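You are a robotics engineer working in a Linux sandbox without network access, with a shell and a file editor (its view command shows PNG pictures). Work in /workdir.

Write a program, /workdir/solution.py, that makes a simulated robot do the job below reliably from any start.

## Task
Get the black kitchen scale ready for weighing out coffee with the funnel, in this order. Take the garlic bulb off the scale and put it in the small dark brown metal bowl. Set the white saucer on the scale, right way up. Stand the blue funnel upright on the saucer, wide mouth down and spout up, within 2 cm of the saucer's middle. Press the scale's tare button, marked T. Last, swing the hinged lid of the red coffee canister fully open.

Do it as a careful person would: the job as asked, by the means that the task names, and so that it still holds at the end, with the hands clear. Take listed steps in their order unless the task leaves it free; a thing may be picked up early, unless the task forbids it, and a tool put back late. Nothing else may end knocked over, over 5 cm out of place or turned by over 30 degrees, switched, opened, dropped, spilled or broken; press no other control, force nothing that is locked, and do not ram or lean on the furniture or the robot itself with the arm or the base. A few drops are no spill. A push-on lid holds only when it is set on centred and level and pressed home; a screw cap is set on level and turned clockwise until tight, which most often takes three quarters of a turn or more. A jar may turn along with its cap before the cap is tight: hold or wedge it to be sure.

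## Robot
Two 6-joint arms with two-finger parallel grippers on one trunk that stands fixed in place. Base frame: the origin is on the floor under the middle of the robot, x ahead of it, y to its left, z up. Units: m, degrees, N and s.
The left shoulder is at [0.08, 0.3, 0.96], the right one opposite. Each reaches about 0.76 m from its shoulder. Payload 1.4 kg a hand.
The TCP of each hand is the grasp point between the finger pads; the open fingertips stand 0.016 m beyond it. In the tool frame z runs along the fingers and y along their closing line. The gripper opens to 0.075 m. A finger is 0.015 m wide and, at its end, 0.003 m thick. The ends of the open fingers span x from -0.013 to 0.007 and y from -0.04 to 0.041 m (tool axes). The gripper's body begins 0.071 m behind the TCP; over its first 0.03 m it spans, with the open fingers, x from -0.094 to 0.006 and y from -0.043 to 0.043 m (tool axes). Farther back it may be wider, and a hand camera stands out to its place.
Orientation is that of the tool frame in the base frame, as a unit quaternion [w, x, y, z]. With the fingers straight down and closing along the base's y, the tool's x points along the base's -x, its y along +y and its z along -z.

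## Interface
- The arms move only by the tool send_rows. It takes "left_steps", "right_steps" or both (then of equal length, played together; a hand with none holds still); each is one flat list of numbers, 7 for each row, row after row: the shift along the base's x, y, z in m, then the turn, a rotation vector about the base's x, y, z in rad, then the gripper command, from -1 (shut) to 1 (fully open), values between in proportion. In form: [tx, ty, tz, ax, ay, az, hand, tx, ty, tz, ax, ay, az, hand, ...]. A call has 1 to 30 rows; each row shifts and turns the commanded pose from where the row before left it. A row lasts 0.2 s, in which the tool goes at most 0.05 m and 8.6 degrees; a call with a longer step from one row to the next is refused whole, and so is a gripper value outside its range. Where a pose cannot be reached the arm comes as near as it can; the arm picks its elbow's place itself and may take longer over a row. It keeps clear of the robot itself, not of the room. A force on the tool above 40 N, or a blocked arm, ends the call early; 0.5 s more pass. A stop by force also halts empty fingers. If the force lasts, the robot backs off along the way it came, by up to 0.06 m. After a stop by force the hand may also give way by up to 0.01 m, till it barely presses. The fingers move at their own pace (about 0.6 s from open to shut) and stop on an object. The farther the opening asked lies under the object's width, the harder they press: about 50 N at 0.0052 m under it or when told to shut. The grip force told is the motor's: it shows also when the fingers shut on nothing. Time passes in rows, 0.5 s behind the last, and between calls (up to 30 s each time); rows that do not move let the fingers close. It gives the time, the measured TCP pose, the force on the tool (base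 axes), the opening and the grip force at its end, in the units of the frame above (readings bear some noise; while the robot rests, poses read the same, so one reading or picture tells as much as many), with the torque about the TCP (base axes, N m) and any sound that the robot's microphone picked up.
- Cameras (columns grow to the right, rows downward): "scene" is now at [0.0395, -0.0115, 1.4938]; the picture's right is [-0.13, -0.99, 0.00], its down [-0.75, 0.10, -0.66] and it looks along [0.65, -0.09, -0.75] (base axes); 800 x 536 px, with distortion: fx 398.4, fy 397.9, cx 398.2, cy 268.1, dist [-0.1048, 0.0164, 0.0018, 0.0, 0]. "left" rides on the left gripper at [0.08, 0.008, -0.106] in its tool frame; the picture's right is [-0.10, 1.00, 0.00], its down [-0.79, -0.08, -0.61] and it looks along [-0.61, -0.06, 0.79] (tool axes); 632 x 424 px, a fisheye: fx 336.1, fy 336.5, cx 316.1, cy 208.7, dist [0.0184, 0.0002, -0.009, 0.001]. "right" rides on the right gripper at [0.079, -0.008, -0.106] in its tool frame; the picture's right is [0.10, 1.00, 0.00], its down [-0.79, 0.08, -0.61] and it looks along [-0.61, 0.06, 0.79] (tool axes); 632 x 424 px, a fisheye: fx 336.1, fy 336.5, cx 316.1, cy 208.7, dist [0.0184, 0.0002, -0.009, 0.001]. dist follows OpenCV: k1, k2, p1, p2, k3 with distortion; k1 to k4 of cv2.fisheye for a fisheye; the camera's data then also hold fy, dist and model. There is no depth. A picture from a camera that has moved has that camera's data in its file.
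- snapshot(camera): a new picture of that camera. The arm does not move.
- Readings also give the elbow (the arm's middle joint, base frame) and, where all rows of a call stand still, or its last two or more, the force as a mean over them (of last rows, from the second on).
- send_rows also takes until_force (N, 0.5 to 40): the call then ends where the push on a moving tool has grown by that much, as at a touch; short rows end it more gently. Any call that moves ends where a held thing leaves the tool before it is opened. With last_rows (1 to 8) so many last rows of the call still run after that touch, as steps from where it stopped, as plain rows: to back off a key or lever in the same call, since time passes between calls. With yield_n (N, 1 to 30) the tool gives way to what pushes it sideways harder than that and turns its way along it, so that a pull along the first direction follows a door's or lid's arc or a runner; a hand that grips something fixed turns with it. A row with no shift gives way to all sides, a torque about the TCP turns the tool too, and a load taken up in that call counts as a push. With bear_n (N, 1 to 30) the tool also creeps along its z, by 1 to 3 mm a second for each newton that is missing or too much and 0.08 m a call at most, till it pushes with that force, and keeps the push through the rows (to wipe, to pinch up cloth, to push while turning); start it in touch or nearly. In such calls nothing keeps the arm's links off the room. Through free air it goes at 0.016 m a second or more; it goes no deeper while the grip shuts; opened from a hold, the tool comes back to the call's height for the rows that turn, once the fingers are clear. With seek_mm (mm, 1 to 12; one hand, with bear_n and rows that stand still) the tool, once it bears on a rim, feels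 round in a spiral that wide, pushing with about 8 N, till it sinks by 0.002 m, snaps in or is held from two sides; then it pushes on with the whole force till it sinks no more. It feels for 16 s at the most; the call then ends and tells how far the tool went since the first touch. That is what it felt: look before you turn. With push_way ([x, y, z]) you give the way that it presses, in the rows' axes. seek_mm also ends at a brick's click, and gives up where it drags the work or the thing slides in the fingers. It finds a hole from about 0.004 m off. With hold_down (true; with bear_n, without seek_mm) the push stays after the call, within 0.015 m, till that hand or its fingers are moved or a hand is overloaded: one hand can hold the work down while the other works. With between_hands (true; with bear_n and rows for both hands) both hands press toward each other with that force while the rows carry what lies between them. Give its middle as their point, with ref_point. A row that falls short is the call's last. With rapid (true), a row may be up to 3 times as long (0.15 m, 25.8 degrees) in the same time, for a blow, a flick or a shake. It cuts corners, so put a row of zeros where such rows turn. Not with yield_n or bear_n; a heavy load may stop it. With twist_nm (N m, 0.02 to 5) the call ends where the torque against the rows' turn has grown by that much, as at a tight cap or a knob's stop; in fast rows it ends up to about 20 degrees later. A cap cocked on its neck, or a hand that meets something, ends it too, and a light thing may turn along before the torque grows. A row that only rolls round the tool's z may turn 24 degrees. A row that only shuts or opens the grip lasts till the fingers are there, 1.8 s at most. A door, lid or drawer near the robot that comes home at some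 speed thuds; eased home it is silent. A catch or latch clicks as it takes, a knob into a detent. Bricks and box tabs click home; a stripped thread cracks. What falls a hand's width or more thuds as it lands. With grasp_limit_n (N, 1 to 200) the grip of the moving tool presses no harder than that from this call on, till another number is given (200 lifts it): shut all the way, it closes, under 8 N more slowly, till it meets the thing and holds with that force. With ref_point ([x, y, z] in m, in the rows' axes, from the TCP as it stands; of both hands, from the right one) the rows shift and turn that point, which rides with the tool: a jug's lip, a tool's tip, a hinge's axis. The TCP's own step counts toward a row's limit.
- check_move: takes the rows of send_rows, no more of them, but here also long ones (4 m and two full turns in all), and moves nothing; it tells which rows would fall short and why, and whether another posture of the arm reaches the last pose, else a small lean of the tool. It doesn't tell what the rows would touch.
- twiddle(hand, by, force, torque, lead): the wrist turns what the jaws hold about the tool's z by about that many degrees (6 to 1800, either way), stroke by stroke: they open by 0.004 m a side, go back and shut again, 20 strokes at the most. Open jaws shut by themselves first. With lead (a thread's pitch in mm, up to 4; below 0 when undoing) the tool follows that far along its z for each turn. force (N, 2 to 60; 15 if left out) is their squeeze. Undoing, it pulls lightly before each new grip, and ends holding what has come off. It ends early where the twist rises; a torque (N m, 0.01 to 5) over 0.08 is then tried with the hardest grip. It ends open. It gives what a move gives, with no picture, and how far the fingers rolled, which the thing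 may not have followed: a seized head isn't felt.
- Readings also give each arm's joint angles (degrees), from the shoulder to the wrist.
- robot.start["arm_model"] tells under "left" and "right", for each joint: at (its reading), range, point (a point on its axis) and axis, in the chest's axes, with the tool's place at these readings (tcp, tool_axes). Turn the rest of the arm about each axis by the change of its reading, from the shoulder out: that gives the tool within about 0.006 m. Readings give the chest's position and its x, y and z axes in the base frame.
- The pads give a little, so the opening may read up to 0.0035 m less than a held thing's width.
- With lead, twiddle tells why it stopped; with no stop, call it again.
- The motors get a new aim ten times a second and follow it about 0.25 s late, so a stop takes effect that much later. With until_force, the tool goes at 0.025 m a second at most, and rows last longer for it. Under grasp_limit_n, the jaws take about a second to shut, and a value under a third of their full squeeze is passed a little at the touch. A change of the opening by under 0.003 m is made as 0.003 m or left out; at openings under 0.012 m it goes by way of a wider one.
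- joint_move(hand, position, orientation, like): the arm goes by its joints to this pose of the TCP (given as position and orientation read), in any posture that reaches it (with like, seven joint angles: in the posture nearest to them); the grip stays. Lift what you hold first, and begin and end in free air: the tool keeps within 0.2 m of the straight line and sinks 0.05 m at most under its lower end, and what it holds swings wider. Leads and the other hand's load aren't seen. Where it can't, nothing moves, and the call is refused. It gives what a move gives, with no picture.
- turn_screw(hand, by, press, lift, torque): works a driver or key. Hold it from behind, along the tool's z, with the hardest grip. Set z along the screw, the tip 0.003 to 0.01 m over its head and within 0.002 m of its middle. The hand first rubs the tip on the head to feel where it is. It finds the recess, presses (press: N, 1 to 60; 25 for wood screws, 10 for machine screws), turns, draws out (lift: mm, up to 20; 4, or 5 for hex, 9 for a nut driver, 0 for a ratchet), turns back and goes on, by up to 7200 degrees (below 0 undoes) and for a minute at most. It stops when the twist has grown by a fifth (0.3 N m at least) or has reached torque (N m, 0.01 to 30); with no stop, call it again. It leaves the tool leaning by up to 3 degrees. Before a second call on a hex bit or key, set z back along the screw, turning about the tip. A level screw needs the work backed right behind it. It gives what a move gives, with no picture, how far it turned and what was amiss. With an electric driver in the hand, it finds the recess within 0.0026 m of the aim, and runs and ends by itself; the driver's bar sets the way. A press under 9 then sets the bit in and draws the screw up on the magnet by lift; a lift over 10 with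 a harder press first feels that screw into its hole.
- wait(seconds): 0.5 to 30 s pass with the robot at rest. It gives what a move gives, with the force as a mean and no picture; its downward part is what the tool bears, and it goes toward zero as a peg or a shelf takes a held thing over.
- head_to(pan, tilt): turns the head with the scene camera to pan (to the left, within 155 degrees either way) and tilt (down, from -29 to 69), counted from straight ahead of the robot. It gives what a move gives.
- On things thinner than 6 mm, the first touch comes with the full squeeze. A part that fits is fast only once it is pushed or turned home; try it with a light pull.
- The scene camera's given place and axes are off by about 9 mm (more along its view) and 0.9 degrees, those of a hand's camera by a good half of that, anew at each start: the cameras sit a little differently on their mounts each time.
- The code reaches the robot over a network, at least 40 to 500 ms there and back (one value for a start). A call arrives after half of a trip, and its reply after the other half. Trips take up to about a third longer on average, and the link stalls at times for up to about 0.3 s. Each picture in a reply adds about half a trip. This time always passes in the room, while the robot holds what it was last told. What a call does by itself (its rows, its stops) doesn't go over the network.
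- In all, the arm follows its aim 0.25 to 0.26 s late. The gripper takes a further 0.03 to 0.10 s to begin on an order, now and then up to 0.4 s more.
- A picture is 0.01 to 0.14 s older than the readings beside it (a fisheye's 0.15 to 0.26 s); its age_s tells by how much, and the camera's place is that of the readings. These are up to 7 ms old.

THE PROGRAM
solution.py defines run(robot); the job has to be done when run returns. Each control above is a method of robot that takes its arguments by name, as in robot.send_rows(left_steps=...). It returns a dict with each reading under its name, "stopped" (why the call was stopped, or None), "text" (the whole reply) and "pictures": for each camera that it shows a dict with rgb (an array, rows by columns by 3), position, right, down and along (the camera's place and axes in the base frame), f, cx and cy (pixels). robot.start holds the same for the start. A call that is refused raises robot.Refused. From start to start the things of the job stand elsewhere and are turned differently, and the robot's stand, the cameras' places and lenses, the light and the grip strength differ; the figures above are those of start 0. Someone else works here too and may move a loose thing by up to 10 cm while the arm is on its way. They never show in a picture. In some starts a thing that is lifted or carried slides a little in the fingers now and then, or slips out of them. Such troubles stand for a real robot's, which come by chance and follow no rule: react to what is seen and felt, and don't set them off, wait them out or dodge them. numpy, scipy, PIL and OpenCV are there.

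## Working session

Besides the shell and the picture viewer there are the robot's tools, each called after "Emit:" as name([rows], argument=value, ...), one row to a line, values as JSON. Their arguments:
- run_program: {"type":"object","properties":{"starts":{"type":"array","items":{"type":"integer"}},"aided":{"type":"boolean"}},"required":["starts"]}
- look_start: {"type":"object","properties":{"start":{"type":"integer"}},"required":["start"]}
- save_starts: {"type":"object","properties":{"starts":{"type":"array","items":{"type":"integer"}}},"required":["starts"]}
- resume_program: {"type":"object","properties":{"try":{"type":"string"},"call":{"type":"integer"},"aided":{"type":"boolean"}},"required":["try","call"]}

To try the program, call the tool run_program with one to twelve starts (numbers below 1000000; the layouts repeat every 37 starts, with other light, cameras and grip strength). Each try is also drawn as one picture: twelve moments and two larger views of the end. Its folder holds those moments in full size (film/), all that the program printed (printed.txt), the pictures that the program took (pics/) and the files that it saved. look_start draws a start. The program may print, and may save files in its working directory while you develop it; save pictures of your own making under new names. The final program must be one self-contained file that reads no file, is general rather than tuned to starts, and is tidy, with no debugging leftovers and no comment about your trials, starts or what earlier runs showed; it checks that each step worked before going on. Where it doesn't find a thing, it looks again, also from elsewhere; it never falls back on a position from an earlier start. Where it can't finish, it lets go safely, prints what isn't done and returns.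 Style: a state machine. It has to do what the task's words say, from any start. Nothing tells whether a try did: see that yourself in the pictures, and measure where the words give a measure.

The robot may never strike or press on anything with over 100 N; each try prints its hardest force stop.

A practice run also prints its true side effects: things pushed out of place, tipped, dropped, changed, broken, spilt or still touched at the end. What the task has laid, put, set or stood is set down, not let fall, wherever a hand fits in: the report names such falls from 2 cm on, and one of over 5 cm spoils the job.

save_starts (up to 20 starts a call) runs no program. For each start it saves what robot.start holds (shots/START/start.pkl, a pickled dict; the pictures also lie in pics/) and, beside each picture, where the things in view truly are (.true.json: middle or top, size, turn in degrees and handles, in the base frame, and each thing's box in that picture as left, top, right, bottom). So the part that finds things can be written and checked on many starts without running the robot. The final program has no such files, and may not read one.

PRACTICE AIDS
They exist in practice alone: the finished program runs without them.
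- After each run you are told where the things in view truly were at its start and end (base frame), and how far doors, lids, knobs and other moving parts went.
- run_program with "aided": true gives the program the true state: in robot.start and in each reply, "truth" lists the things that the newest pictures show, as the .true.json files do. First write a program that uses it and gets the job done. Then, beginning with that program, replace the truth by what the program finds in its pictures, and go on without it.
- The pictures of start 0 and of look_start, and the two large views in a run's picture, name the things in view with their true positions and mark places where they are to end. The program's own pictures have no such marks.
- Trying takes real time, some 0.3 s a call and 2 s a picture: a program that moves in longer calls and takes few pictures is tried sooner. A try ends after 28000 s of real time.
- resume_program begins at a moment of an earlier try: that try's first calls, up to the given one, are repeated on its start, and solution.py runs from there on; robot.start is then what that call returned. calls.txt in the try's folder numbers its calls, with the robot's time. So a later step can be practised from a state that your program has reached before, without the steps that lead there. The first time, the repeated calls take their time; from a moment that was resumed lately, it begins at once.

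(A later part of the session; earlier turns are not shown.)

View /workdir/shots/0/pics/000_scene.png

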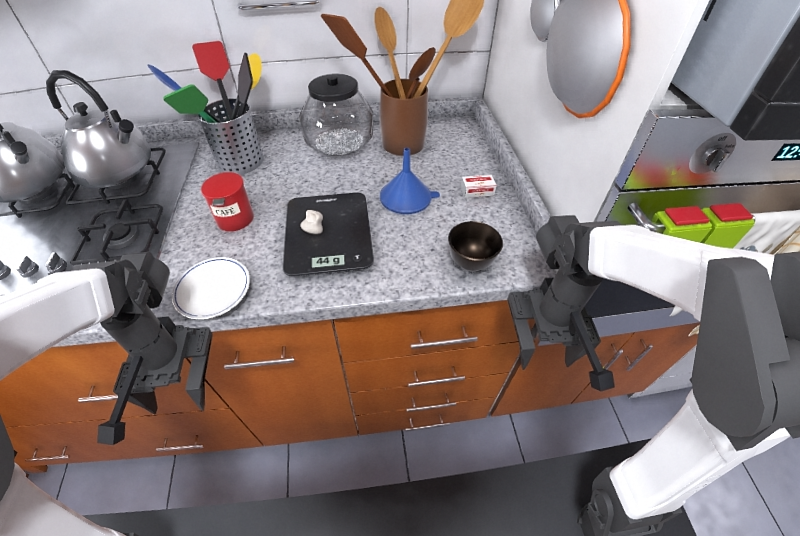

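```bash
cd /workdir; cat > summ.py <<'E'
import json,sys,pickle,glob
for s in sorted(int(p.split('/')[1]) for p in glob.glob('shots/*/start.pkl')):
    t=json.load(open(f'shots/{s}/pics/000_scene.true.json'))['things']
    d=pickle.load(open(f'shots/{s}/start.pkl','rb'))
    print('--',s,d['head pan, tilt'],d['chest position'],d['left_position'],d['right_position'])
    for n in ['garlic','copper bowl','saucer','funnel','kitchen scale','kitchen scale tare button','coffee canister','coffee canister lid','matches box','oven function knob','front right gas knob']:
        for o in t:
            if o['name']==n:
                print('   ',n,o.get('centre'),o.get('size',''),o.get('yaw',''),o.get('tilt',''),o.get('foot_top_z',''),o.get('handles',''),o.get('axis',''),o.get('pivot',''))
E
python3 summ.py; python3 -c "
from PIL import Image
for k in range(0,20,6):
    im=Image.new('RGB',(1600,1608))
    for i in range(6):
        s=k+i
        if s<20: im.paste(Image.open(f'shots/{s}/pics/000_scene.png'),((i%2)*800,(i//2)*536))
    im.save(f'pics/m{k}.png')
"
```

```text
-- 0 [-7.6, 49.0] [0.0001, 0.0002, 0.9601] [0.3071, 0.2993, 0.8849] [0.3063, -0.3014, 0.8843]
    garlic [0.637, 0.076, 0.936] [0.048, 0.048, 0.036] -56.0 0 [0.918, 0.954]   
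    copper bowl [0.524, -0.221, 0.93] [0.1, 0.095, 0.061] 85.0 0 [0.9, 0.961]   
    saucer [0.51, 0.262, 0.911] [0.14, 0.14, 0.023] -78.0 0 [0.9, 0.923]   
    funnel [0.729, -0.134, 0.962] [0.135, 0.115, 0.125] -90.0 0 [0.9, 1.025]   
    kitchen scale [0.63, 0.05, 0.909] [0.17, 0.22, 0.018] -90.0 0 [0.9, 0.918]   
    kitchen scale tare button [0.544, -0.005, 0.919]     [[0.544, -0.005, 0.921]] [0.0, 0.0, -1.0] 
    coffee canister [0.71, 0.25, 0.942] [0.08, 0.08, 0.085] -90.0 0 [0.9, 0.985]   
    coffee canister lid [0.708, 0.25, 0.989]     [[0.66, 0.25, 0.988]] [0.0, 1.0, 0.0] [0.752, 0.25, 0.987]
    matches box [0.73, -0.29, 0.915] [0.07, 0.04, 0.03] -90.0 0 [0.9, 0.93]   
    oven function knob [0.441, -0.527, 1.18]     [[0.434, -0.527, 1.18]] [1.0, 0.0, 0.0] [0.449, -0.527, 1.18]
    front right gas knob [0.61, 0.6, 0.919]     [[0.61, 0.6, 0.928]] [0.0, 0.0, -1.0] [0.61, 0.6, 0.908]
-- 1 [-4.9, 43.4] [-0.0, -0.0, 0.96] [0.3061, 0.3019, 0.885] [0.3057, -0.3001, 0.8847]
    garlic [0.638, -0.026, 0.936] [0.048, 0.048, 0.036] 109.0 0 [0.918, 0.954]   
    copper bowl [0.505, -0.315, 0.93] [0.1, 0.095, 0.061] -76.0 0 [0.9, 0.961]   
    saucer [0.48, 0.245, 0.911] [0.14, 0.14, 0.023] -112.0 0 [0.9, 0.923]   
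    funnel [0.674, -0.181, 0.962] [0.135, 0.115, 0.125] -90.0 0 [0.9, 1.025]   
    kitchen scale [0.58, 0.0, 0.909] [0.17, 0.22, 0.018] -90.0 0 [0.9, 0.918]   
    kitchen scale tare button [0.494, -0.055, 0.919]     [[0.494, -0.055, 0.921]] [0.0, 0.0, -1.0] 
    coffee canister [0.66, 0.2, 0.942] [0.08, 0.08, 0.085] -90.0 0 [0.9, 0.985]   
    coffee canister lid [0.658, 0.2, 0.989]     [[0.61, 0.2, 0.988]] [0.0, 1.0, 0.0] [0.702, 0.2, 0.987]
    matches box [0.68, -0.34, 0.915] [0.07, 0.04, 0.03] -90.0 0 [0.9, 0.93]   
    oven function knob [0.391, -0.577, 1.18]     [[0.384, -0.577, 1.18]] [1.0, 0.0, 0.0] [0.399, -0.577, 1.18]
    front right gas knob [0.56, 0.55, 0.919]     [[0.56, 0.55, 0.928]] [0.0, 0.0, -1.0] [0.56, 0.55, 0.908]
-- 2 [5.2, 39.0] [-0.0001, -0.0001, 0.96] [0.307, 0.3009, 0.8852] [0.3076, -0.2976, 0.8848]
    garlic [0.632, 0.006, 0.936] [0.048, 0.048, 0.036] -103.0 0 [0.918, 0.954]   
    copper bowl [0.453, -0.265, 0.93] [0.1, 0.095, 0.061] -108.0 0 [0.9, 0.961]   
    saucer [0.46, 0.276, 0.911] [0.14, 0.14, 0.023] -4.0 0 [0.9, 0.923]   
    funnel [0.629, -0.199, 0.962] [0.135, 0.115, 0.125] -90.0 0 [0.9, 1.025]   
    kitchen scale [0.58, 0.0, 0.909] [0.17, 0.22, 0.018] -90.0 0 [0.9, 0.918]   
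    kitchen scale tare button [0.494, -0.055, 0.919]     [[0.494, -0.055, 0.921]] [0.0, 0.0, -1.0] 
    coffee canister [0.66, 0.2, 0.942] [0.08, 0.08, 0.085] -90.0 0 [0.9, 0.985]   
    coffee canister lid [0.658, 0.2, 0.989]     [[0.61, 0.2, 0.988]] [0.0, 1.0, 0.0] [0.702, 0.2, 0.987]
    matches box [0.68, -0.34, 0.915] [0.07, 0.04, 0.03] -90.0 0 [0.9, 0.93]   
    front right gas knob [0.56, 0.55, 0.919]     [[0.56, 0.55, 0.928]] [0.0, 0.0, -1.0] [0.56, 0.55, 0.908]
-- 3 [2.0, 42.7] [0.0, -0.0001, 0.96] [0.306, 0.3003, 0.8846] [0.3076, -0.2993, 0.8844]
    garlic [0.599, -0.031, 0.936] [0.048, 0.048, 0.036] -111.0 0 [0.918, 0.954]   
    copper bowl [0.461, -0.217, 0.93] [0.1, 0.095, 0.061] -80.0 0 [0.9, 0.961]   
    saucer [0.473, 0.205, 0.911] [0.14, 0.14, 0.023] -27.0 0 [0.9, 0.923]   
    funnel [0.618, -0.231, 0.962] [0.135, 0.115, 0.125] -90.0 0 [0.9, 1.025]   
    kitchen scale [0.58, -0.05, 0.909] [0.17, 0.22, 0.018] -90.0 0 [0.9, 0.918]   
    kitchen scale tare button [0.494, -0.105, 0.919]     [[0.494, -0.105, 0.921]] [0.0, 0.0, -1.0] 
    coffee canister [0.66, 0.15, 0.942] [0.08, 0.08, 0.085] -90.0 0 [0.9, 0.985]   
    coffee canister lid [0.658, 0.15, 0.989]     [[0.61, 0.15, 0.988]] [0.0, 1.0, 0.0] [0.702, 0.15, 0.987]
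    matches box [0.68, -0.39, 0.915] [0.07, 0.04, 0.03] -90.0 0 [0.9, 0.93]   
    front right gas knob [0.56, 0.5, 0.919]     [[0.56, 0.5, 0.928]] [0.0, 0.0, -1.0] [0.56, 0.5, 0.908]
-- 4 [-7.5, 42.0] [-0.0001, 0.0, 0.9603] [0.3074, 0.3001, 0.8851] [0.3056, -0.3024, 0.8843]
    garlic [0.559, 0.024, 0.936] [0.048, 0.048, 0.036] -76.0 0 [0.918, 0.954]   
    copper bowl [0.501, -0.187, 0.93] [0.1, 0.095, 0.061] 1.0 0 [0.9, 0.961]   
    saucer [0.526, 0.243, 0.911] [0.14, 0.14, 0.023] 99.0 0 [0.9, 0.923]   
    funnel [0.623, -0.161, 0.962] [0.135, 0.115, 0.125] -90.0 0 [0.9, 1.025]   
    kitchen scale [0.58, 0.05, 0.909] [0.17, 0.22, 0.018] -90.0 0 [0.9, 0.918]   
    kitchen scale tare button [0.494, -0.005, 0.919]     [[0.494, -0.005, 0.921]] [0.0, 0.0, -1.0] 
    coffee canister [0.66, 0.25, 0.942] [0.08, 0.08, 0.085] -90.0 0 [0.9, 0.985]   
    coffee canister lid [0.658, 0.25, 0.989]     [[0.61, 0.25, 0.988]] [0.0, 1.0, 0.0] [0.702, 0.25, 0.987]
    matches box [0.68, -0.29, 0.915] [0.07, 0.04, 0.03] -90.0 0 [0.9, 0.93]   
    oven function knob [0.391, -0.527, 1.18]     [[0.384, -0.527, 1.18]] [1.0, 0.0, 0.0] [0.399, -0.527, 1.18]
    front right gas knob [0.56, 0.6, 0.919]     [[0.56, 0.6, 0.928]] [0.0, 0.0, -1.0] [0.56, 0.6, 0.908]
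-- 5 [-13.2, 40.9] [-0.0, 0.0, 0.9599] [0.3052, 0.3027, 0.8856] [0.3069, -0.2994, 0.8844]
    garlic [0.574, -0.034, 0.936] [0.048, 0.048, 0.036] -8.0 0 [0.918, 0.954]   
    copper bowl [0.454, -0.242, 0.93] [0.1, 0.095, 0.061] 63.0 0 [0.9, 0.961]   
    saucer [0.488, 0.199, 0.911] [0.14, 0.14, 0.023] -39.0 0 [0.9, 0.923]   
    funnel [0.662, -0.174, 0.962] [0.135, 0.115, 0.125] -90.0 0 [0.9, 1.025]   
    kitchen scale [0.58, 0.0, 0.909] [0.17, 0.22, 0.018] -90.0 0 [0.9, 0.918]   
    kitchen scale tare button [0.494, -0.055, 0.919]     [[0.494, -0.055, 0.921]] [0.0, 0.0, -1.0] 
    coffee canister [0.66, 0.2, 0.942] [0.08, 0.08, 0.085] -90.0 0 [0.9, 0.985]   
    coffee canister lid [0.658, 0.2, 0.989]     [[0.61, 0.2, 0.988]] [0.0, 1.0, 0.0] [0.702, 0.2, 0.987]
    matches box [0.68, -0.34, 0.915] [0.07, 0.04, 0.03] -90.0 0 [0.9, 0.93]   
    oven function knob [0.391, -0.577, 1.18]     [[0.384, -0.577, 1.18]] [1.0, 0.0, 0.0] [0.399, -0.577, 1.18]
    front right gas knob [0.56, 0.55, 0.919]     [[0.56, 0.55, 0.928]] [0.0, 0.0, -1.0] [0.56, 0.55, 0.908]
-- 6 [-13.8, 50.2] [0.0002, 0.0001, 0.96] [0.3065, 0.3011, 0.8844] [0.3092, -0.3024, 0.8851]
    garlic [0.61, 0.055, 0.936] [0.048, 0.048, 0.036] 0.0 0 [0.918, 0.954]   
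    copper bowl [0.463, -0.261, 0.93] [0.1, 0.095, 0.061] -22.0 0 [0.9, 0.961]   
    saucer [0.501, 0.178, 0.911] [0.14, 0.14, 0.023] -175.0 0 [0.9, 0.923]   
    funnel [0.622, -0.179, 0.962] [0.135, 0.115, 0.125] -90.0 0 [0.9, 1.025]   
    kitchen scale [0.58, 0.0, 0.909] [0.17, 0.22, 0.018] -90.0 0 [0.9, 0.918]   
    kitchen scale tare button [0.494, -0.055, 0.919]     [[0.494, -0.055, 0.921]] [0.0, 0.0, -1.0] 
    coffee canister [0.66, 0.2, 0.942] [0.08, 0.08, 0.085] -90.0 0 [0.9, 0.985]   
    coffee canister lid [0.658, 0.2, 0.989]     [[0.61, 0.2, 0.988]] [0.0, 1.0, 0.0] [0.702, 0.2, 0.987]
    matches box [0.68, -0.34, 0.915] [0.07, 0.04, 0.03] -90.0 0 [0.9, 0.93]   
    oven function knob [0.391, -0.577, 1.18]     [[0.384, -0.577, 1.18]] [1.0, 0.0, 0.0] [0.399, -0.577, 1.18]
    front right gas knob [0.56, 0.55, 0.919]     [[0.56, 0.55, 0.928]] [0.0, 0.0, -1.0] [0.56, 0.55, 0.908]
-- 7 [-0.6, 53.2] [0.0, -0.0001, 0.9599] [0.3013, 0.2435, 1.0335] [0.4962, -0.3005, 1.0341]
    garlic [0.493, 0.042, 0.936] [0.048, 0.048, 0.036] 162.0 0 [0.918, 0.954]   
    copper bowl [0.369, -0.187, 0.93] [0.1, 0.095, 0.061] -42.0 0 [0.9, 0.961]   
    saucer [0.371, 0.219, 0.911] [0.14, 0.14, 0.023] 108.0 0 [0.9, 0.923]   
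    funnel [0.574, -0.219, 0.962] [0.135, 0.115, 0.125] -90.0 0 [0.9, 1.025]   
    kitchen scale [0.48, 0.0, 0.909] [0.17, 0.22, 0.018] -90.0 0 [0.9, 0.918]   
    kitchen scale tare button [0.394, -0.055, 0.919]     [[0.394, -0.055, 0.921]] [0.0, 0.0, -1.0] 
    coffee canister [0.56, 0.2, 0.942] [0.08, 0.08, 0.085] -90.0 0 [0.9, 0.985]   
    coffee canister lid [0.558, 0.2, 0.989]     [[0.51, 0.2, 0.988]] [0.0, 1.0, 0.0] [0.602, 0.2, 0.987]
    matches box [0.58, -0.34, 0.915] [0.07, 0.04, 0.03] -90.0 0 [0.9, 0.93]   
-- 8 [-7.8, 56.3] [-0.0001, 0.0, 0.96] [0.3054, 0.3007, 1.0274] [0.4977, -0.2966, 1.0343]
    garlic [0.521, 0.062, 0.936] [0.048, 0.048, 0.036] -27.0 0 [0.918, 0.954]   
    copper bowl [0.413, -0.215, 0.93] [0.1, 0.095, 0.061] 155.0 0 [0.9, 0.961]   
    saucer [0.382, 0.211, 0.911] [0.14, 0.14, 0.023] -15.0 0 [0.9, 0.923]   
    funnel [0.569, -0.214, 0.962] [0.135, 0.115, 0.125] -90.0 0 [0.9, 1.025]   
    kitchen scale [0.48, 0.0, 0.909] [0.17, 0.22, 0.018] -90.0 0 [0.9, 0.918]   
    kitchen scale tare button [0.394, -0.055, 0.919]     [[0.394, -0.055, 0.921]] [0.0, 0.0, -1.0] 
    coffee canister [0.56, 0.2, 0.942] [0.08, 0.08, 0.085] -90.0 0 [0.9, 0.985]   
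    coffee canister lid [0.558, 0.2, 0.989]     [[0.51, 0.2, 0.988]] [0.0, 1.0, 0.0] [0.602, 0.2, 0.987]
    matches box [0.58, -0.34, 0.915] [0.07, 0.04, 0.03] -90.0 0 [0.9, 0.93]   
    front right gas knob [0.46, 0.55, 0.919]     [[0.46, 0.55, 0.928]] [0.0, 0.0, -1.0] [0.46, 0.55, 0.908]
-- 9 [-15.2, 51.6] [0.0001, 0.0, 0.9601] [0.306, 0.2998, 0.8847] [0.3036, -0.2998, 0.8846]
    garlic [0.573, 0.042, 0.936] [0.048, 0.048, 0.036] 177.0 0 [0.918, 0.954]   
    copper bowl [0.496, -0.303, 0.93] [0.1, 0.095, 0.061] -137.0 0 [0.9, 0.961]   
    saucer [0.464, 0.183, 0.911] [0.14, 0.14, 0.023] 12.0 0 [0.9, 0.923]   
    funnel [0.643, -0.171, 0.962] [0.135, 0.115, 0.125] -90.0 0 [0.9, 1.025]   
    kitchen scale [0.58, 0.0, 0.909] [0.17, 0.22, 0.018] -90.0 0 [0.9, 0.918]   
    kitchen scale tare button [0.494, -0.055, 0.919]     [[0.494, -0.055, 0.921]] [0.0, 0.0, -1.0] 
    coffee canister [0.66, 0.2, 0.942] [0.08, 0.08, 0.085] -90.0 0 [0.9, 0.985]   
    coffee canister lid [0.658, 0.2, 0.989]     [[0.61, 0.2, 0.988]] [0.0, 1.0, 0.0] [0.702, 0.2, 0.987]
    matches box [0.68, -0.34, 0.915] [0.07, 0.04, 0.03] -90.0 0 [0.9, 0.93]   
    oven function knob [0.391, -0.577, 1.18]     [[0.384, -0.577, 1.18]] [1.0, 0.0, 0.0] [0.399, -0.577, 1.18]
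    front right gas knob [0.56, 0.55, 0.919]     [[0.56, 0.55, 0.928]] [0.0, 0.0, -1.0] [0.56, 0.55, 0.908]
-- 10 [0.3, 43.7] [-0.0, 0.0002, 0.9601] [0.3053, 0.2999, 0.8849] [0.3062, -0.3004, 0.8844]
    garlic [0.524, 0.084, 0.936] [0.048, 0.048, 0.036] 107.0 0 [0.918, 0.954]   
    copper bowl [0.46, -0.117, 0.93] [0.1, 0.095, 0.061] 57.0 0 [0.9, 0.961]   
    saucer [0.498, 0.293, 0.911] [0.14, 0.14, 0.023] -179.0 0 [0.9, 0.923]   
    funnel [0.67, -0.167, 0.962] [0.135, 0.115, 0.125] -90.0 0 [0.9, 1.025]   
    kitchen scale [0.58, 0.05, 0.909] [0.17, 0.22, 0.018] -90.0 0 [0.9, 0.918]   
    kitchen scale tare button [0.494, -0.005, 0.919]     [[0.494, -0.005, 0.921]] [0.0, 0.0, -1.0] 
    coffee canister [0.66, 0.25, 0.942] [0.08, 0.08, 0.085] -90.0 0 [0.9, 0.985]   
    coffee canister lid [0.658, 0.25, 0.989]     [[0.61, 0.25, 0.988]] [0.0, 1.0, 0.0] [0.702, 0.25, 0.987]
    matches box [0.68, -0.29, 0.915] [0.07, 0.04, 0.03] -90.0 0 [0.9, 0.93]   
    front right gas knob [0.56, 0.6, 0.919]     [[0.56, 0.6, 0.928]] [0.0, 0.0, -1.0] [0.56, 0.6, 0.908]
-- 11 [0.8, 53.0] [0.0, -0.0001, 0.96] [0.3067, 0.298, 0.8849] [0.3067, -0.2982, 0.8845]
    garlic [0.591, -0.011, 0.936] [0.048, 0.048, 0.036] -119.0 0 [0.918, 0.954]   
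    copper bowl [0.486, -0.272, 0.93] [0.1, 0.095, 0.061] 157.0 0 [0.9, 0.961]   
    saucer [0.48, 0.256, 0.911] [0.14, 0.14, 0.023] -146.0 0 [0.9, 0.923]   
    funnel [0.658, -0.195, 0.962] [0.135, 0.115, 0.125] -90.0 0 [0.9, 1.025]   
    kitchen scale [0.58, 0.0, 0.909] [0.17, 0.22, 0.018] -90.0 0 [0.9, 0.918]   
    kitchen scale tare button [0.494, -0.055, 0.919]     [[0.494, -0.055, 0.921]] [0.0, 0.0, -1.0] 
    coffee canister [0.66, 0.2, 0.942] [0.08, 0.08, 0.085] -90.0 0 [0.9, 0.985]   
    coffee canister lid [0.658, 0.2, 0.989]     [[0.61, 0.2, 0.988]] [0.0, 1.0, 0.0] [0.702, 0.2, 0.987]
    matches box [0.68, -0.34, 0.915] [0.07, 0.04, 0.03] -90.0 0 [0.9, 0.93]   
    front right gas knob [0.56, 0.55, 0.919]     [[0.56, 0.55, 0.928]] [0.0, 0.0, -1.0] [0.56, 0.55, 0.908]
-- 12 [11.0, 44.0] [-0.0001, 0.0, 0.9601] [0.3949, 0.2985, 0.8909] [0.3064, -0.301, 0.8844]
    garlic [0.607, -0.035, 0.936] [0.048, 0.048, 0.036] 151.0 0 [0.918, 0.954]   
    copper bowl [0.534, -0.271, 0.93] [0.1, 0.095, 0.061] -89.0 0 [0.9, 0.961]   
    saucer [0.531, 0.236, 0.911] [0.14, 0.14, 0.023] -61.0 0 [0.9, 0.923]   
    funnel [0.715, -0.206, 0.962] [0.135, 0.115, 0.125] -90.0 0 [0.9, 1.025]   
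    kitchen scale [0.63, 0.0, 0.909] [0.17, 0.22, 0.018] -90.0 0 [0.9, 0.918]   
    kitchen scale tare button [0.544, -0.055, 0.919]     [[0.544, -0.055, 0.921]] [0.0, 0.0, -1.0] 
    coffee canister [0.71, 0.2, 0.942] [0.08, 0.08, 0.085] -90.0 0 [0.9, 0.985]   
    coffee canister lid [0.708, 0.2, 0.989]     [[0.66, 0.2, 0.988]] [0.0, 1.0, 0.0] [0.752, 0.2, 0.987]
    matches box [0.73, -0.34, 0.915] [0.07, 0.04, 0.03] -90.0 0 [0.9, 0.93]   
    front right gas knob [0.61, 0.55, 0.919]     [[0.61, 0.55, 0.928]] [0.0, 0.0, -1.0] [0.61, 0.55, 0.908]
-- 13 [3.3, 44.6] [-0.0002, -0.0, 0.96] [0.3049, 0.2998, 0.8845] [0.306, -0.3, 0.8844]
    garlic [0.522, 0.024, 0.936] [0.048, 0.048, 0.036] 86.0 0 [0.918, 0.954]   
    copper bowl [0.451, -0.257, 0.93] [0.1, 0.095, 0.061] 90.0 0 [0.9, 0.961]   
    saucer [0.526, 0.24, 0.911] [0.14, 0.14, 0.023] 81.0 0 [0.9, 0.923]   
    funnel [0.626, -0.225, 0.962] [0.135, 0.115, 0.125] -90.0 0 [0.9, 1.025]   
    kitchen scale [0.58, 0.0, 0.909] [0.17, 0.22, 0.018] -90.0 0 [0.9, 0.918]   
    kitchen scale tare button [0.494, -0.055, 0.919]     [[0.494, -0.055, 0.921]] [0.0, 0.0, -1.0] 
    coffee canister [0.66, 0.2, 0.942] [0.08, 0.08, 0.085] -90.0 0 [0.9, 0.985]   
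    coffee canister lid [0.658, 0.2, 0.989]     [[0.61, 0.2, 0.988]] [0.0, 1.0, 0.0] [0.702, 0.2, 0.987]
    matches box [0.68, -0.34, 0.915] [0.07, 0.04, 0.03] -90.0 0 [0.9, 0.93]   
    oven function knob [0.391, -0.577, 1.18]     [[0.384, -0.577, 1.18]] [1.0, 0.0, 0.0] [0.399, -0.577, 1.18]
    front right gas knob [0.56, 0.55, 0.919]     [[0.56, 0.55, 0.928]] [0.0, 0.0, -1.0] [0.56, 0.55, 0.908]
-- 14 [18.3, 41.7] [-0.0001, -0.0001, 0.96] [0.3067, 0.3024, 0.8852] [0.306, -0.3003, 0.8844]
    garlic [0.587, -0.009, 0.936] [0.048, 0.048, 0.036] 164.0 0 [0.918, 0.954]   
    copper bowl [0.508, -0.176, 0.93] [0.1, 0.095, 0.061] 108.0 0 [0.9, 0.961]   
    saucer [0.501, 0.32, 0.911] [0.14, 0.14, 0.023] 92.0 0 [0.9, 0.923]   
    funnel [0.647, -0.151, 0.962] [0.135, 0.115, 0.125] -90.0 0 [0.9, 1.025]   
    kitchen scale [0.58, 0.05, 0.909] [0.17, 0.22, 0.018] -90.0 0 [0.9, 0.918]   
    kitchen scale tare button [0.494, -0.005, 0.919]     [[0.494, -0.005, 0.921]] [0.0, 0.0, -1.0] 
    coffee canister [0.66, 0.25, 0.942] [0.08, 0.08, 0.085] -90.0 0 [0.9, 0.985]   
    coffee canister lid [0.658, 0.25, 0.989]     [[0.61, 0.25, 0.988]] [0.0, 1.0, 0.0] [0.702, 0.25, 0.987]
    matches box [0.68, -0.29, 0.915] [0.07, 0.04, 0.03] -90.0 0 [0.9, 0.93]   
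    front right gas knob [0.56, 0.6, 0.919]     [[0.56, 0.6, 0.928]] [0.0, 0.0, -1.0] [0.56, 0.6, 0.908]
-- 15 [-8.6, 44.5] [-0.0001, -0.0002, 0.9601] [0.3057, 0.3022, 0.8849] [0.2955, -0.3764, 0.8847]
    garlic [0.614, -0.095, 0.936] [0.048, 0.048, 0.036] -117.0 0 [0.918, 0.954]   
    copper bowl [0.442, -0.278, 0.93] [0.1, 0.095, 0.061] 122.0 0 [0.9, 0.961]   
    saucer [0.434, 0.214, 0.911] [0.14, 0.14, 0.023] 163.0 0 [0.9, 0.923]   
    funnel [0.625, -0.241, 0.962] [0.135, 0.115, 0.125] -90.0 0 [0.9, 1.025]   
    kitchen scale [0.53, -0.05, 0.909] [0.17, 0.22, 0.018] -90.0 0 [0.9, 0.918]   
    kitchen scale tare button [0.444, -0.105, 0.919]     [[0.444, -0.105, 0.921]] [0.0, 0.0, -1.0] 
    coffee canister [0.61, 0.15, 0.942] [0.08, 0.08, 0.085] -90.0 0 [0.9, 0.985]   
    coffee canister lid [0.608, 0.15, 0.989]     [[0.56, 0.15, 0.988]] [0.0, 1.0, 0.0] [0.652, 0.15, 0.987]
    matches box [0.63, -0.39, 0.915] [0.07, 0.04, 0.03] -90.0 0 [0.9, 0.93]   
    front right gas knob [0.51, 0.5, 0.919]     [[0.51, 0.5, 0.928]] [0.0, 0.0, -1.0] [0.51, 0.5, 0.908]
-- 16 [-6.3, 43.1] [0.0001, 0.0, 0.9602] [0.3062, 0.3027, 0.8846] [0.2969, -0.2452, 0.8844]
    garlic [0.541, -0.011, 0.936] [0.048, 0.048, 0.036] 178.0 0 [0.918, 0.954]   
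    copper bowl [0.442, -0.318, 0.93] [0.1, 0.095, 0.061] -106.0 0 [0.9, 0.961]   
    saucer [0.436, 0.222, 0.911] [0.14, 0.14, 0.023] 22.0 0 [0.9, 0.923]   
    funnel [0.532, -0.172, 0.962] [0.135, 0.115, 0.125] -90.0 0 [0.9, 1.025]   
    kitchen scale [0.53, 0.0, 0.909] [0.17, 0.22, 0.018] -90.0 0 [0.9, 0.918]   
    kitchen scale tare button [0.444, -0.055, 0.919]     [[0.444, -0.055, 0.921]] [0.0, 0.0, -1.0] 
    coffee canister [0.61, 0.2, 0.942] [0.08, 0.08, 0.085] -90.0 0 [0.9, 0.985]   
    coffee canister lid [0.608, 0.2, 0.989]     [[0.56, 0.2, 0.988]] [0.0, 1.0, 0.0] [0.652, 0.2, 0.987]
    matches box [0.63, -0.34, 0.915] [0.07, 0.04, 0.03] -90.0 0 [0.9, 0.93]   
    front right gas knob [0.51, 0.55, 0.919]     [[0.51, 0.55, 0.928]] [0.0, 0.0, -1.0] [0.51, 0.55, 0.908]
-- 17 [-16.6, 49.3] [0.0001, 0.0, 0.96] [0.3073, 0.3001, 0.885] [0.3057, -0.2982, 0.884]
    garlic [0.525, -0.064, 0.936] [0.048, 0.048, 0.036] -28.0 0 [0.918, 0.954]   
    copper bowl [0.461, -0.299, 0.93] [0.1, 0.095, 0.061] -96.0 0 [0.9, 0.961]   
    saucer [0.475, 0.138, 0.911] [0.14, 0.14, 0.023] -15.0 0 [0.9, 0.923]   
    funnel [0.618, -0.243, 0.962] [0.135, 0.115, 0.125] -90.0 0 [0.9, 1.025]   
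    kitchen scale [0.58, -0.05, 0.909] [0.17, 0.22, 0.018] -90.0 0 [0.9, 0.918]   
    kitchen scale tare button [0.494, -0.105, 0.919]     [[0.494, -0.105, 0.921]] [0.0, 0.0, -1.0] 
    coffee canister [0.66, 0.15, 0.942] [0.08, 0.08, 0.085] -90.0 0 [0.9, 0.985]   
    coffee canister lid [0.658, 0.15, 0.989]     [[0.61, 0.15, 0.988]] [0.0, 1.0, 0.0] [0.702, 0.15, 0.987]
    matches box [0.68, -0.39, 0.915] [0.07, 0.04, 0.03] -90.0 0 [0.9, 0.93]   
    front right gas knob [0.56, 0.5, 0.919]     [[0.56, 0.5, 0.928]] [0.0, 0.0, -1.0] [0.56, 0.5, 0.908]
-- 18 [-10.8, 39.2] [0.0, -0.0002, 0.96] [0.3055, 0.3004, 0.8847] [0.3046, -0.3022, 0.8845]
    garlic [0.58, 0.047, 0.936] [0.048, 0.048, 0.036] 136.0 0 [0.918, 0.954]   
    copper bowl [0.459, -0.261, 0.93] [0.1, 0.095, 0.061] -97.0 0 [0.9, 0.961]   
    saucer [0.512, 0.198, 0.911] [0.14, 0.14, 0.023] 79.0 0 [0.9, 0.923]   
    funnel [0.65, -0.197, 0.962] [0.135, 0.115, 0.125] -90.0 0 [0.9, 1.025]   
    kitchen scale [0.58, 0.0, 0.909] [0.17, 0.22, 0.018] -90.0 0 [0.9, 0.918]   
    kitchen scale tare button [0.494, -0.055, 0.919]     [[0.494, -0.055, 0.921]] [0.0, 0.0, -1.0] 
    coffee canister [0.66, 0.2, 0.942] [0.08, 0.08, 0.085] -90.0 0 [0.9, 0.985]   
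    coffee canister lid [0.658, 0.2, 0.989]     [[0.61, 0.2, 0.988]] [0.0, 1.0, 0.0] [0.702, 0.2, 0.987]
    matches box [0.68, -0.34, 0.915] [0.07, 0.04, 0.03] -90.0 0 [0.9, 0.93]   
    oven function knob [0.391, -0.577, 1.18]     [[0.384, -0.577, 1.18]] [1.0, 0.0, 0.0] [0.399, -0.577, 1.18]
    front right gas knob [0.56, 0.55, 0.919]     [[0.56, 0.55, 0.928]] [0.0, 0.0, -1.0] [0.56, 0.55, 0.908]
-- 19 [-2.7, 51.3] [0.0, -0.0001, 0.96] [0.397, 0.3024, 0.8861] [0.3975, -0.2975, 0.8854]
    garlic [0.668, 0.102, 0.936] [0.048, 0.048, 0.036] -90.0 0 [0.918, 0.954]   
    copper bowl [0.518, -0.175, 0.93] [0.1, 0.095, 0.061] 140.0 0 [0.9, 0.961]   
    saucer [0.547, 0.33, 0.911] [0.14, 0.14, 0.023] -84.0 0 [0.9, 0.923]   
    funnel [0.662, -0.175, 0.962] [0.135, 0.115, 0.125] -90.0 0 [0.9, 1.025]   
    kitchen scale [0.63, 0.05, 0.909] [0.17, 0.22, 0.018] -90.0 0 [0.9, 0.918]   
    kitchen scale tare button [0.544, -0.005, 0.919]     [[0.544, -0.005, 0.921]] [0.0, 0.0, -1.0] 
    coffee canister [0.71, 0.25, 0.942] [0.08, 0.08, 0.085] -90.0 0 [0.9, 0.985]   
    coffee canister lid [0.708, 0.25, 0.989]     [[0.66, 0.25, 0.988]] [0.0, 1.0, 0.0] [0.752, 0.25, 0.987]
    matches box [0.73, -0.29, 0.915] [0.07, 0.04, 0.03] -90.0 0 [0.9, 0.93]   
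    oven function knob [0.441, -0.527, 1.18]     [[0.434, -0.527, 1.18]] [1.0, 0.0, 0.0] [0.449, -0.527, 1.18]
    front right gas knob [0.61, 0.6, 0.919]     [[0.61, 0.6, 0.928]] [0.0, 0.0, -1.0] [0.61, 0.6, 0.908]
```

View /workdir/pics/m0.png

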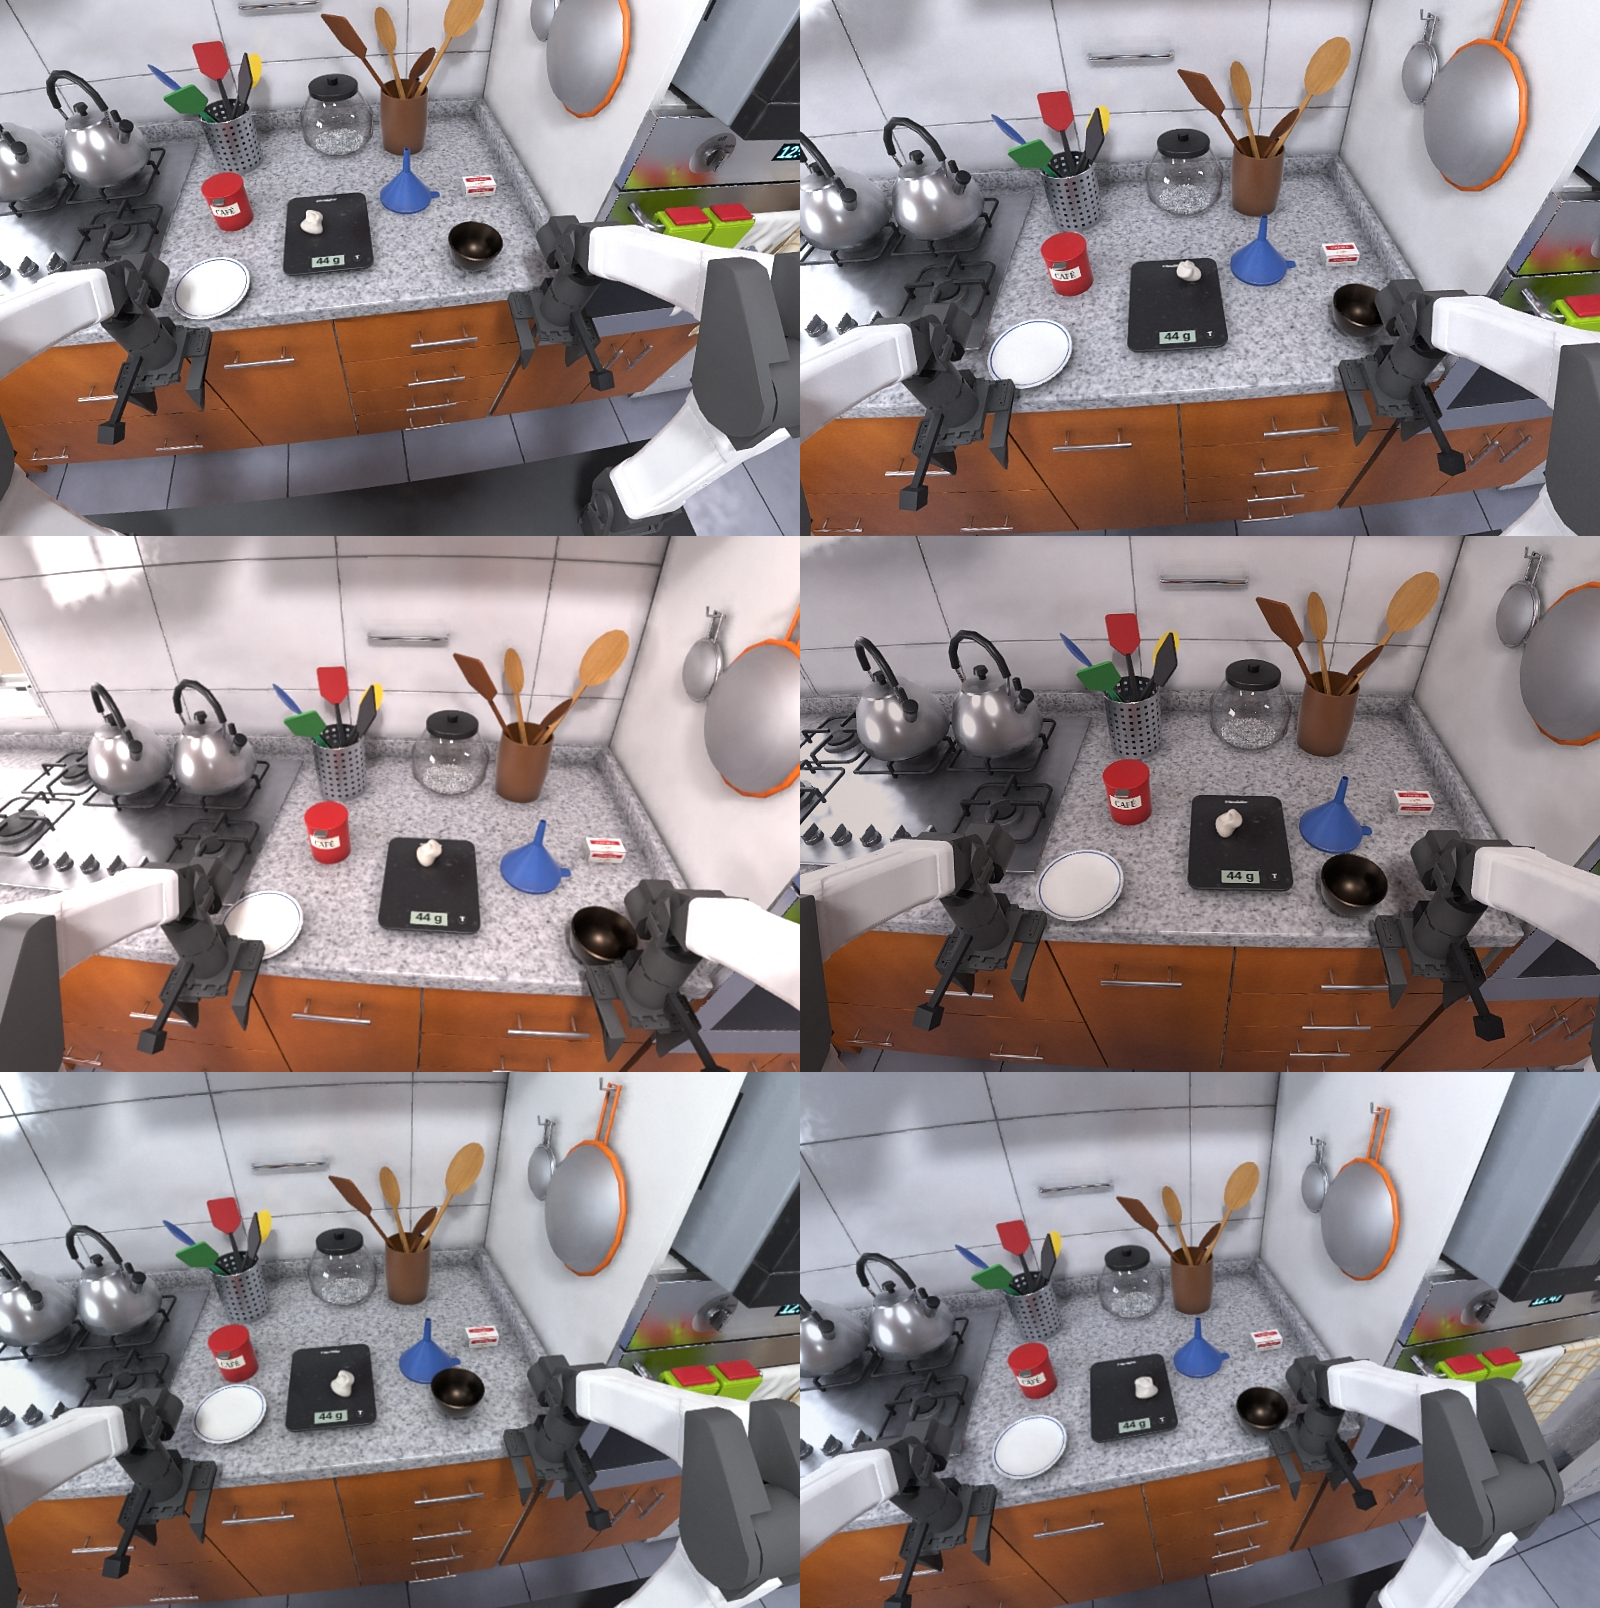

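Emit:
save_starts(starts=[20,21,22,23,24,25,26,27,28,29,30,31,32,33,34,35,36])

```text
shots/20: start.pkl, pics/000_scene.true.json, pics/000_right.true.json, pics/000_left.true.json
shots/21: start.pkl, pics/000_scene.true.json, pics/000_right.true.json, pics/000_left.true.json
shots/22: start.pkl, pics/000_scene.true.json, pics/000_right.true.json, pics/000_left.true.json
shots/23: start.pkl, pics/000_scene.true.json, pics/000_right.true.json, pics/000_left.true.json
shots/24: start.pkl, pics/000_scene.true.json, pics/000_right.true.json, pics/000_left.true.json
shots/25: start.pkl, pics/000_scene.true.json, pics/000_right.true.json, pics/000_left.true.json
shots/26: start.pkl, pics/000_scene.true.json, pics/000_right.true.json, pics/000_left.true.json
shots/27: start.pkl, pics/000_scene.true.json, pics/000_right.true.json, pics/000_left.true.json
shots/28: start.pkl, pics/000_scene.true.json, pics/000_right.true.json, pics/000_left.true.json
shots/29: start.pkl, pics/000_scene.true.json, pics/000_right.true.json, pics/000_left.true.json
shots/30: start.pkl, pics/000_scene.true.json, pics/000_right.true.json, pics/000_left.true.json
shots/31: start.pkl, pics/000_scene.true.json, pics/000_right.true.json, pics/000_left.true.json
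shots/32: start.pkl, pics/000_scene.true.json, pics/000_right.true.json, pics/000_left.true.json
shots/33: start.pkl, pics/000_scene.true.json, pics/000_right.true.json, pics/000_left.true.json
shots/34: start.pkl, pics/000_scene.true.json, pics/000_right.true.json, pics/000_left.true.json
shots/35: start.pkl, pics/000_scene.true.json, pics/000_right.true.json, pics/000_left.true.json
shots/36: start.pkl, pics/000_scene.true.json, pics/000_right.true.json, pics/000_left.true.json
```

```bash
cd /workdir; cat > summ.py <<'E'
import json,sys,pickle,glob
import numpy as np
for s in sorted(int(p.split('/')[1]) for p in glob.glob('shots/*/start.pkl')):
    t={o['name']:o for o in json.load(open(f'shots/{s}/pics/000_scene.true.json'))['things']}
    d=pickle.load(open(f'shots/{s}/start.pkl','rb'))
    sc=np.array(t['kitchen scale']['centre'][:2])
    f=lambda n: '(%5.2f %5.2f)'%tuple(np.array(t[n]['centre'][:2])-sc) if n in t else 'none'
    print('%2d'%s,'sc',sc,t['kitchen scale']['yaw'],'g',f('garlic'),'b',f('copper bowl'),'s',f('saucer'),'f',f('funnel'),t['funnel']['yaw'],'c',f('coffee canister'),'L',np.round(d['left_position'],2),'R',np.round(d['right_position'],2), '' if abs(d['left_orientation'][2])>.99 and abs(d['right_orientation'][2])>.99 else (d['left_orientation'],d['right_orientation']))
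E
python3 summ.py; python3 -c "
from PIL import Image
im=Image.open('shots/3/pics/000_scene.png').crop((220,190,640,400)).resize((1680,840),Image.LANCZOS); im.save('pics/z.png')"
```

```text
 0 sc [0.63 0.05] -90.0 g ( 0.01  0.03) b (-0.11 -0.27) s (-0.12  0.21) f ( 0.10 -0.18) -90.0 c ( 0.08  0.20) L [0.31 0.3  0.88] R [ 0.31 -0.3   0.88] 
 1 sc [0.58 0.  ] -90.0 g ( 0.06 -0.03) b (-0.07 -0.32) s (-0.10  0.24) f ( 0.09 -0.18) -90.0 c ( 0.08  0.20) L [0.31 0.3  0.88] R [ 0.31 -0.3   0.88] 
 2 sc [0.58 0.  ] -90.0 g ( 0.05  0.01) b (-0.13 -0.27) s (-0.12  0.28) f ( 0.05 -0.20) -90.0 c ( 0.08  0.20) L [0.31 0.3  0.89] R [ 0.31 -0.3   0.88] 
 3 sc [ 0.58 -0.05] -90.0 g ( 0.02  0.02) b (-0.12 -0.17) s (-0.11  0.26) f ( 0.04 -0.18) -90.0 c ( 0.08  0.20) L [0.31 0.3  0.88] R [ 0.31 -0.3   0.88] 
 4 sc [0.58 0.05] -90.0 g (-0.02 -0.03) b (-0.08 -0.24) s (-0.05  0.19) f ( 0.04 -0.21) -90.0 c ( 0.08  0.20) L [0.31 0.3  0.89] R [ 0.31 -0.3   0.88] 
 5 sc [0.58 0.  ] -90.0 g (-0.01 -0.03) b (-0.13 -0.24) s (-0.09  0.20) f ( 0.08 -0.17) -90.0 c ( 0.08  0.20) L [0.31 0.3  0.89] R [ 0.31 -0.3   0.88] 
 6 sc [0.58 0.  ] -90.0 g ( 0.03  0.06) b (-0.12 -0.26) s (-0.08  0.18) f ( 0.04 -0.18) -90.0 c ( 0.08  0.20) L [0.31 0.3  0.88] R [ 0.31 -0.3   0.89] 
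 7 sc [0.48 0.  ] -90.0 g ( 0.01  0.04) b (-0.11 -0.19) s (-0.11  0.22) f ( 0.09 -0.22) -90.0 c ( 0.08  0.20) L [0.3  0.24 1.03] R [ 0.5  -0.3   1.03] ([0.007, -0.001, 1.0, -0.006], [0.245, -0.001, 0.969, 0.004])
 8 sc [0.48 0.  ] -90.0 g ( 0.04  0.06) b (-0.07 -0.21) s (-0.10  0.21) f ( 0.09 -0.21) -90.0 c ( 0.08  0.20) L [0.31 0.3  1.03] R [ 0.5  -0.3   1.03] ([-0.001, -0.001, 1.0, -0.002], [0.249, -0.005, 0.969, 0.005])
 9 sc [0.58 0.  ] -90.0 g (-0.01  0.04) b (-0.08 -0.30) s (-0.12  0.18) f ( 0.06 -0.17) -90.0 c ( 0.08  0.20) L [0.31 0.3  0.88] R [ 0.3  -0.3   0.88] 
10 sc [0.58 0.05] -90.0 g (-0.06  0.03) b (-0.12 -0.17) s (-0.08  0.24) f ( 0.09 -0.22) -90.0 c ( 0.08  0.20) L [0.31 0.3  0.88] R [ 0.31 -0.3   0.88] 
11 sc [0.58 0.  ] -90.0 g ( 0.01 -0.01) b (-0.09 -0.27) s (-0.10  0.26) f ( 0.08 -0.20) -90.0 c ( 0.08  0.20) L [0.31 0.3  0.88] R [ 0.31 -0.3   0.88] 
12 sc [0.63 0.  ] -90.0 g (-0.02 -0.04) b (-0.10 -0.27) s (-0.10  0.24) f ( 0.08 -0.21) -90.0 c ( 0.08  0.20) L [0.39 0.3  0.89] R [ 0.31 -0.3   0.88] 
13 sc [0.58 0.  ] -90.0 g (-0.06  0.02) b (-0.13 -0.26) s (-0.05  0.24) f ( 0.05 -0.23) -90.0 c ( 0.08  0.20) L [0.3  0.3  0.88] R [ 0.31 -0.3   0.88] 
14 sc [0.58 0.05] -90.0 g ( 0.01 -0.06) b (-0.07 -0.23) s (-0.08  0.27) f ( 0.07 -0.20) -90.0 c ( 0.08  0.20) L [0.31 0.3  0.89] R [ 0.31 -0.3   0.88] 
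15 sc [ 0.53 -0.05] -90.0 g ( 0.08 -0.04) b (-0.09 -0.23) s (-0.10  0.26) f ( 0.09 -0.19) -90.0 c ( 0.08  0.20) L [0.31 0.3  0.88] R [ 0.3  -0.38  0.88] 
16 sc [0.53 0.  ] -90.0 g ( 0.01 -0.01) b (-0.09 -0.32) s (-0.09  0.22) f ( 0.00 -0.17) -90.0 c ( 0.08  0.20) L [0.31 0.3  0.88] R [ 0.3  -0.25  0.88] 
17 sc [ 0.58 -0.05] -90.0 g (-0.05 -0.01) b (-0.12 -0.25) s (-0.10  0.19) f ( 0.04 -0.19) -90.0 c ( 0.08  0.20) L [0.31 0.3  0.88] R [ 0.31 -0.3   0.88] 
18 sc [0.58 0.  ] -90.0 g ( 0.00  0.05) b (-0.12 -0.26) s (-0.07  0.20) f ( 0.07 -0.20) -90.0 c ( 0.08  0.20) L [0.31 0.3  0.88] R [ 0.3  -0.3   0.88] 
19 sc [0.63 0.05] -90.0 g ( 0.04  0.05) b (-0.11 -0.22) s (-0.08  0.28) f ( 0.03 -0.22) -90.0 c ( 0.08  0.20) L [0.4  0.3  0.89] R [ 0.4  -0.3   0.89] 
20 sc [ 0.53 -0.05] -90.0 g (-0.05 -0.00) b (-0.11 -0.18) s (-0.10  0.21) f ( 0.07 -0.20) -90.0 c ( 0.08  0.20) L [0.31 0.3  0.89] R [ 0.29 -0.38  0.88] 
21 sc [ 0.58 -0.05] -90.0 g ( 0.08  0.04) b (-0.12 -0.27) s (-0.07  0.23) f ( 0.08 -0.18) -90.0 c ( 0.08  0.20) L [0.31 0.3  0.89] R [ 0.31 -0.3   0.88] 
22 sc [0.58 0.1 ] -90.0 g (-0.03 -0.01) b (-0.13 -0.33) s (-0.07  0.28) f ( 0.09 -0.21) -90.0 c ( 0.08  0.20) L [0.31 0.3  0.88] R [ 0.3  -0.25  0.88] 
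23 sc [0.63 0.05] -90.0 g (-0.03 -0.01) b (-0.11 -0.31) s (-0.11  0.21) f ( 0.05 -0.22) -90.0 c ( 0.08  0.20) L [0.31 0.3  0.89] R [ 0.31 -0.3   0.88] 
24 sc [0.58 0.05] -90.0 g ( 0.05 -0.05) b (-0.10 -0.26) s (-0.09  0.24) f ( 0.09 -0.19) -90.0 c ( 0.08  0.20) L [0.3  0.3  0.89] R [ 0.31 -0.3   0.88] 
25 sc [ 0.58 -0.05] -90.0 g (-0.04  0.05) b (-0.13 -0.24) s (-0.10  0.25) f ( 0.07 -0.18) -90.0 c ( 0.08  0.20) L [0.31 0.3  0.88] R [ 0.3  -0.24  0.88] 
26 sc [0.58 0.  ] -90.0 g ( 0.08 -0.02) b (-0.09 -0.33) s (-0.11  0.26) f ( 0.08 -0.17) -90.0 c ( 0.08  0.20) L [0.31 0.3  0.88] R [ 0.31 -0.3   0.88] 
27 sc [0.58 0.  ] -90.0 g ( 0.03  0.06) b (-0.12 -0.16) s (-0.11  0.21) f ( 0.10 -0.18) -90.0 c ( 0.08  0.20) L [0.31 0.3  0.89] R [ 0.31 -0.3   0.88] 
28 sc [ 0.58 -0.05] -90.0 g ( 0.08 -0.03) b (-0.13 -0.20) s (-0.10  0.18) f (-0.00 -0.18) -90.0 c ( 0.08  0.20) L [0.31 0.3  0.89] R [ 0.3  -0.25  0.89] 
29 sc [0.58 0.05] -90.0 g ( 0.03  0.06) b (-0.13 -0.22) s (-0.07  0.20) f ( 0.02 -0.20) -90.0 c ( 0.08  0.20) L [0.31 0.3  0.88] R [ 0.31 -0.3   0.88] 
30 sc [0.58 0.  ] -90.0 g (-0.03 -0.02) b (-0.10 -0.17) s (-0.10  0.19) f ( 0.04 -0.22) -90.0 c ( 0.08  0.20) L [0.3  0.3  0.89] R [ 0.31 -0.3   0.88] 
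31 sc [ 0.58 -0.05] -90.0 g ( 0.06 -0.04) b (-0.11 -0.22) s (-0.08  0.19) f ( 0.05 -0.17) -90.0 c ( 0.08  0.20) L [0.31 0.3  0.88] R [ 0.31 -0.3   0.88] 
32 sc [0.58 0.  ] -90.0 g ( 0.04 -0.05) b (-0.07 -0.19) s (-0.11  0.22) f ( 0.00 -0.33) -90.0 c ( 0.08  0.20) L [0.31 0.3  0.88] R [ 0.31 -0.3   0.89] 
33 sc [0.58 0.  ] -90.0 g ( 0.05 -0.04) b (-0.10 -0.22) s (-0.10  0.25) f ( 0.08 -0.21) -90.0 c ( 0.08  0.20) L [0.3  0.3  0.89] R [ 0.31 -0.3   0.88] 
34 sc [0.63 0.  ] -90.0 g (-0.05 -0.01) b (-0.08 -0.21) s (-0.07  0.25) f ( 0.09 -0.18) -90.0 c ( 0.08  0.20) L [0.39 0.3  0.89] R [ 0.4  -0.3   0.88] 
35 sc [0.58 0.05] -90.0 g (-0.04 -0.03) b (-0.08 -0.23) s (-0.05  0.18) f ( 0.06 -0.22) -90.0 c ( 0.08  0.20) L [0.31 0.3  0.89] R [ 0.31 -0.3   0.88] 
36 sc [0.58 0.05] -90.0 g (-0.04 -0.05) b (-0.12 -0.31) s (-0.06  0.22) f ( 0.05 -0.21) -90.0 c ( 0.08  0.20) L [0.31 0.3  0.89] R [ 0.31 -0.3   0.88] 
```

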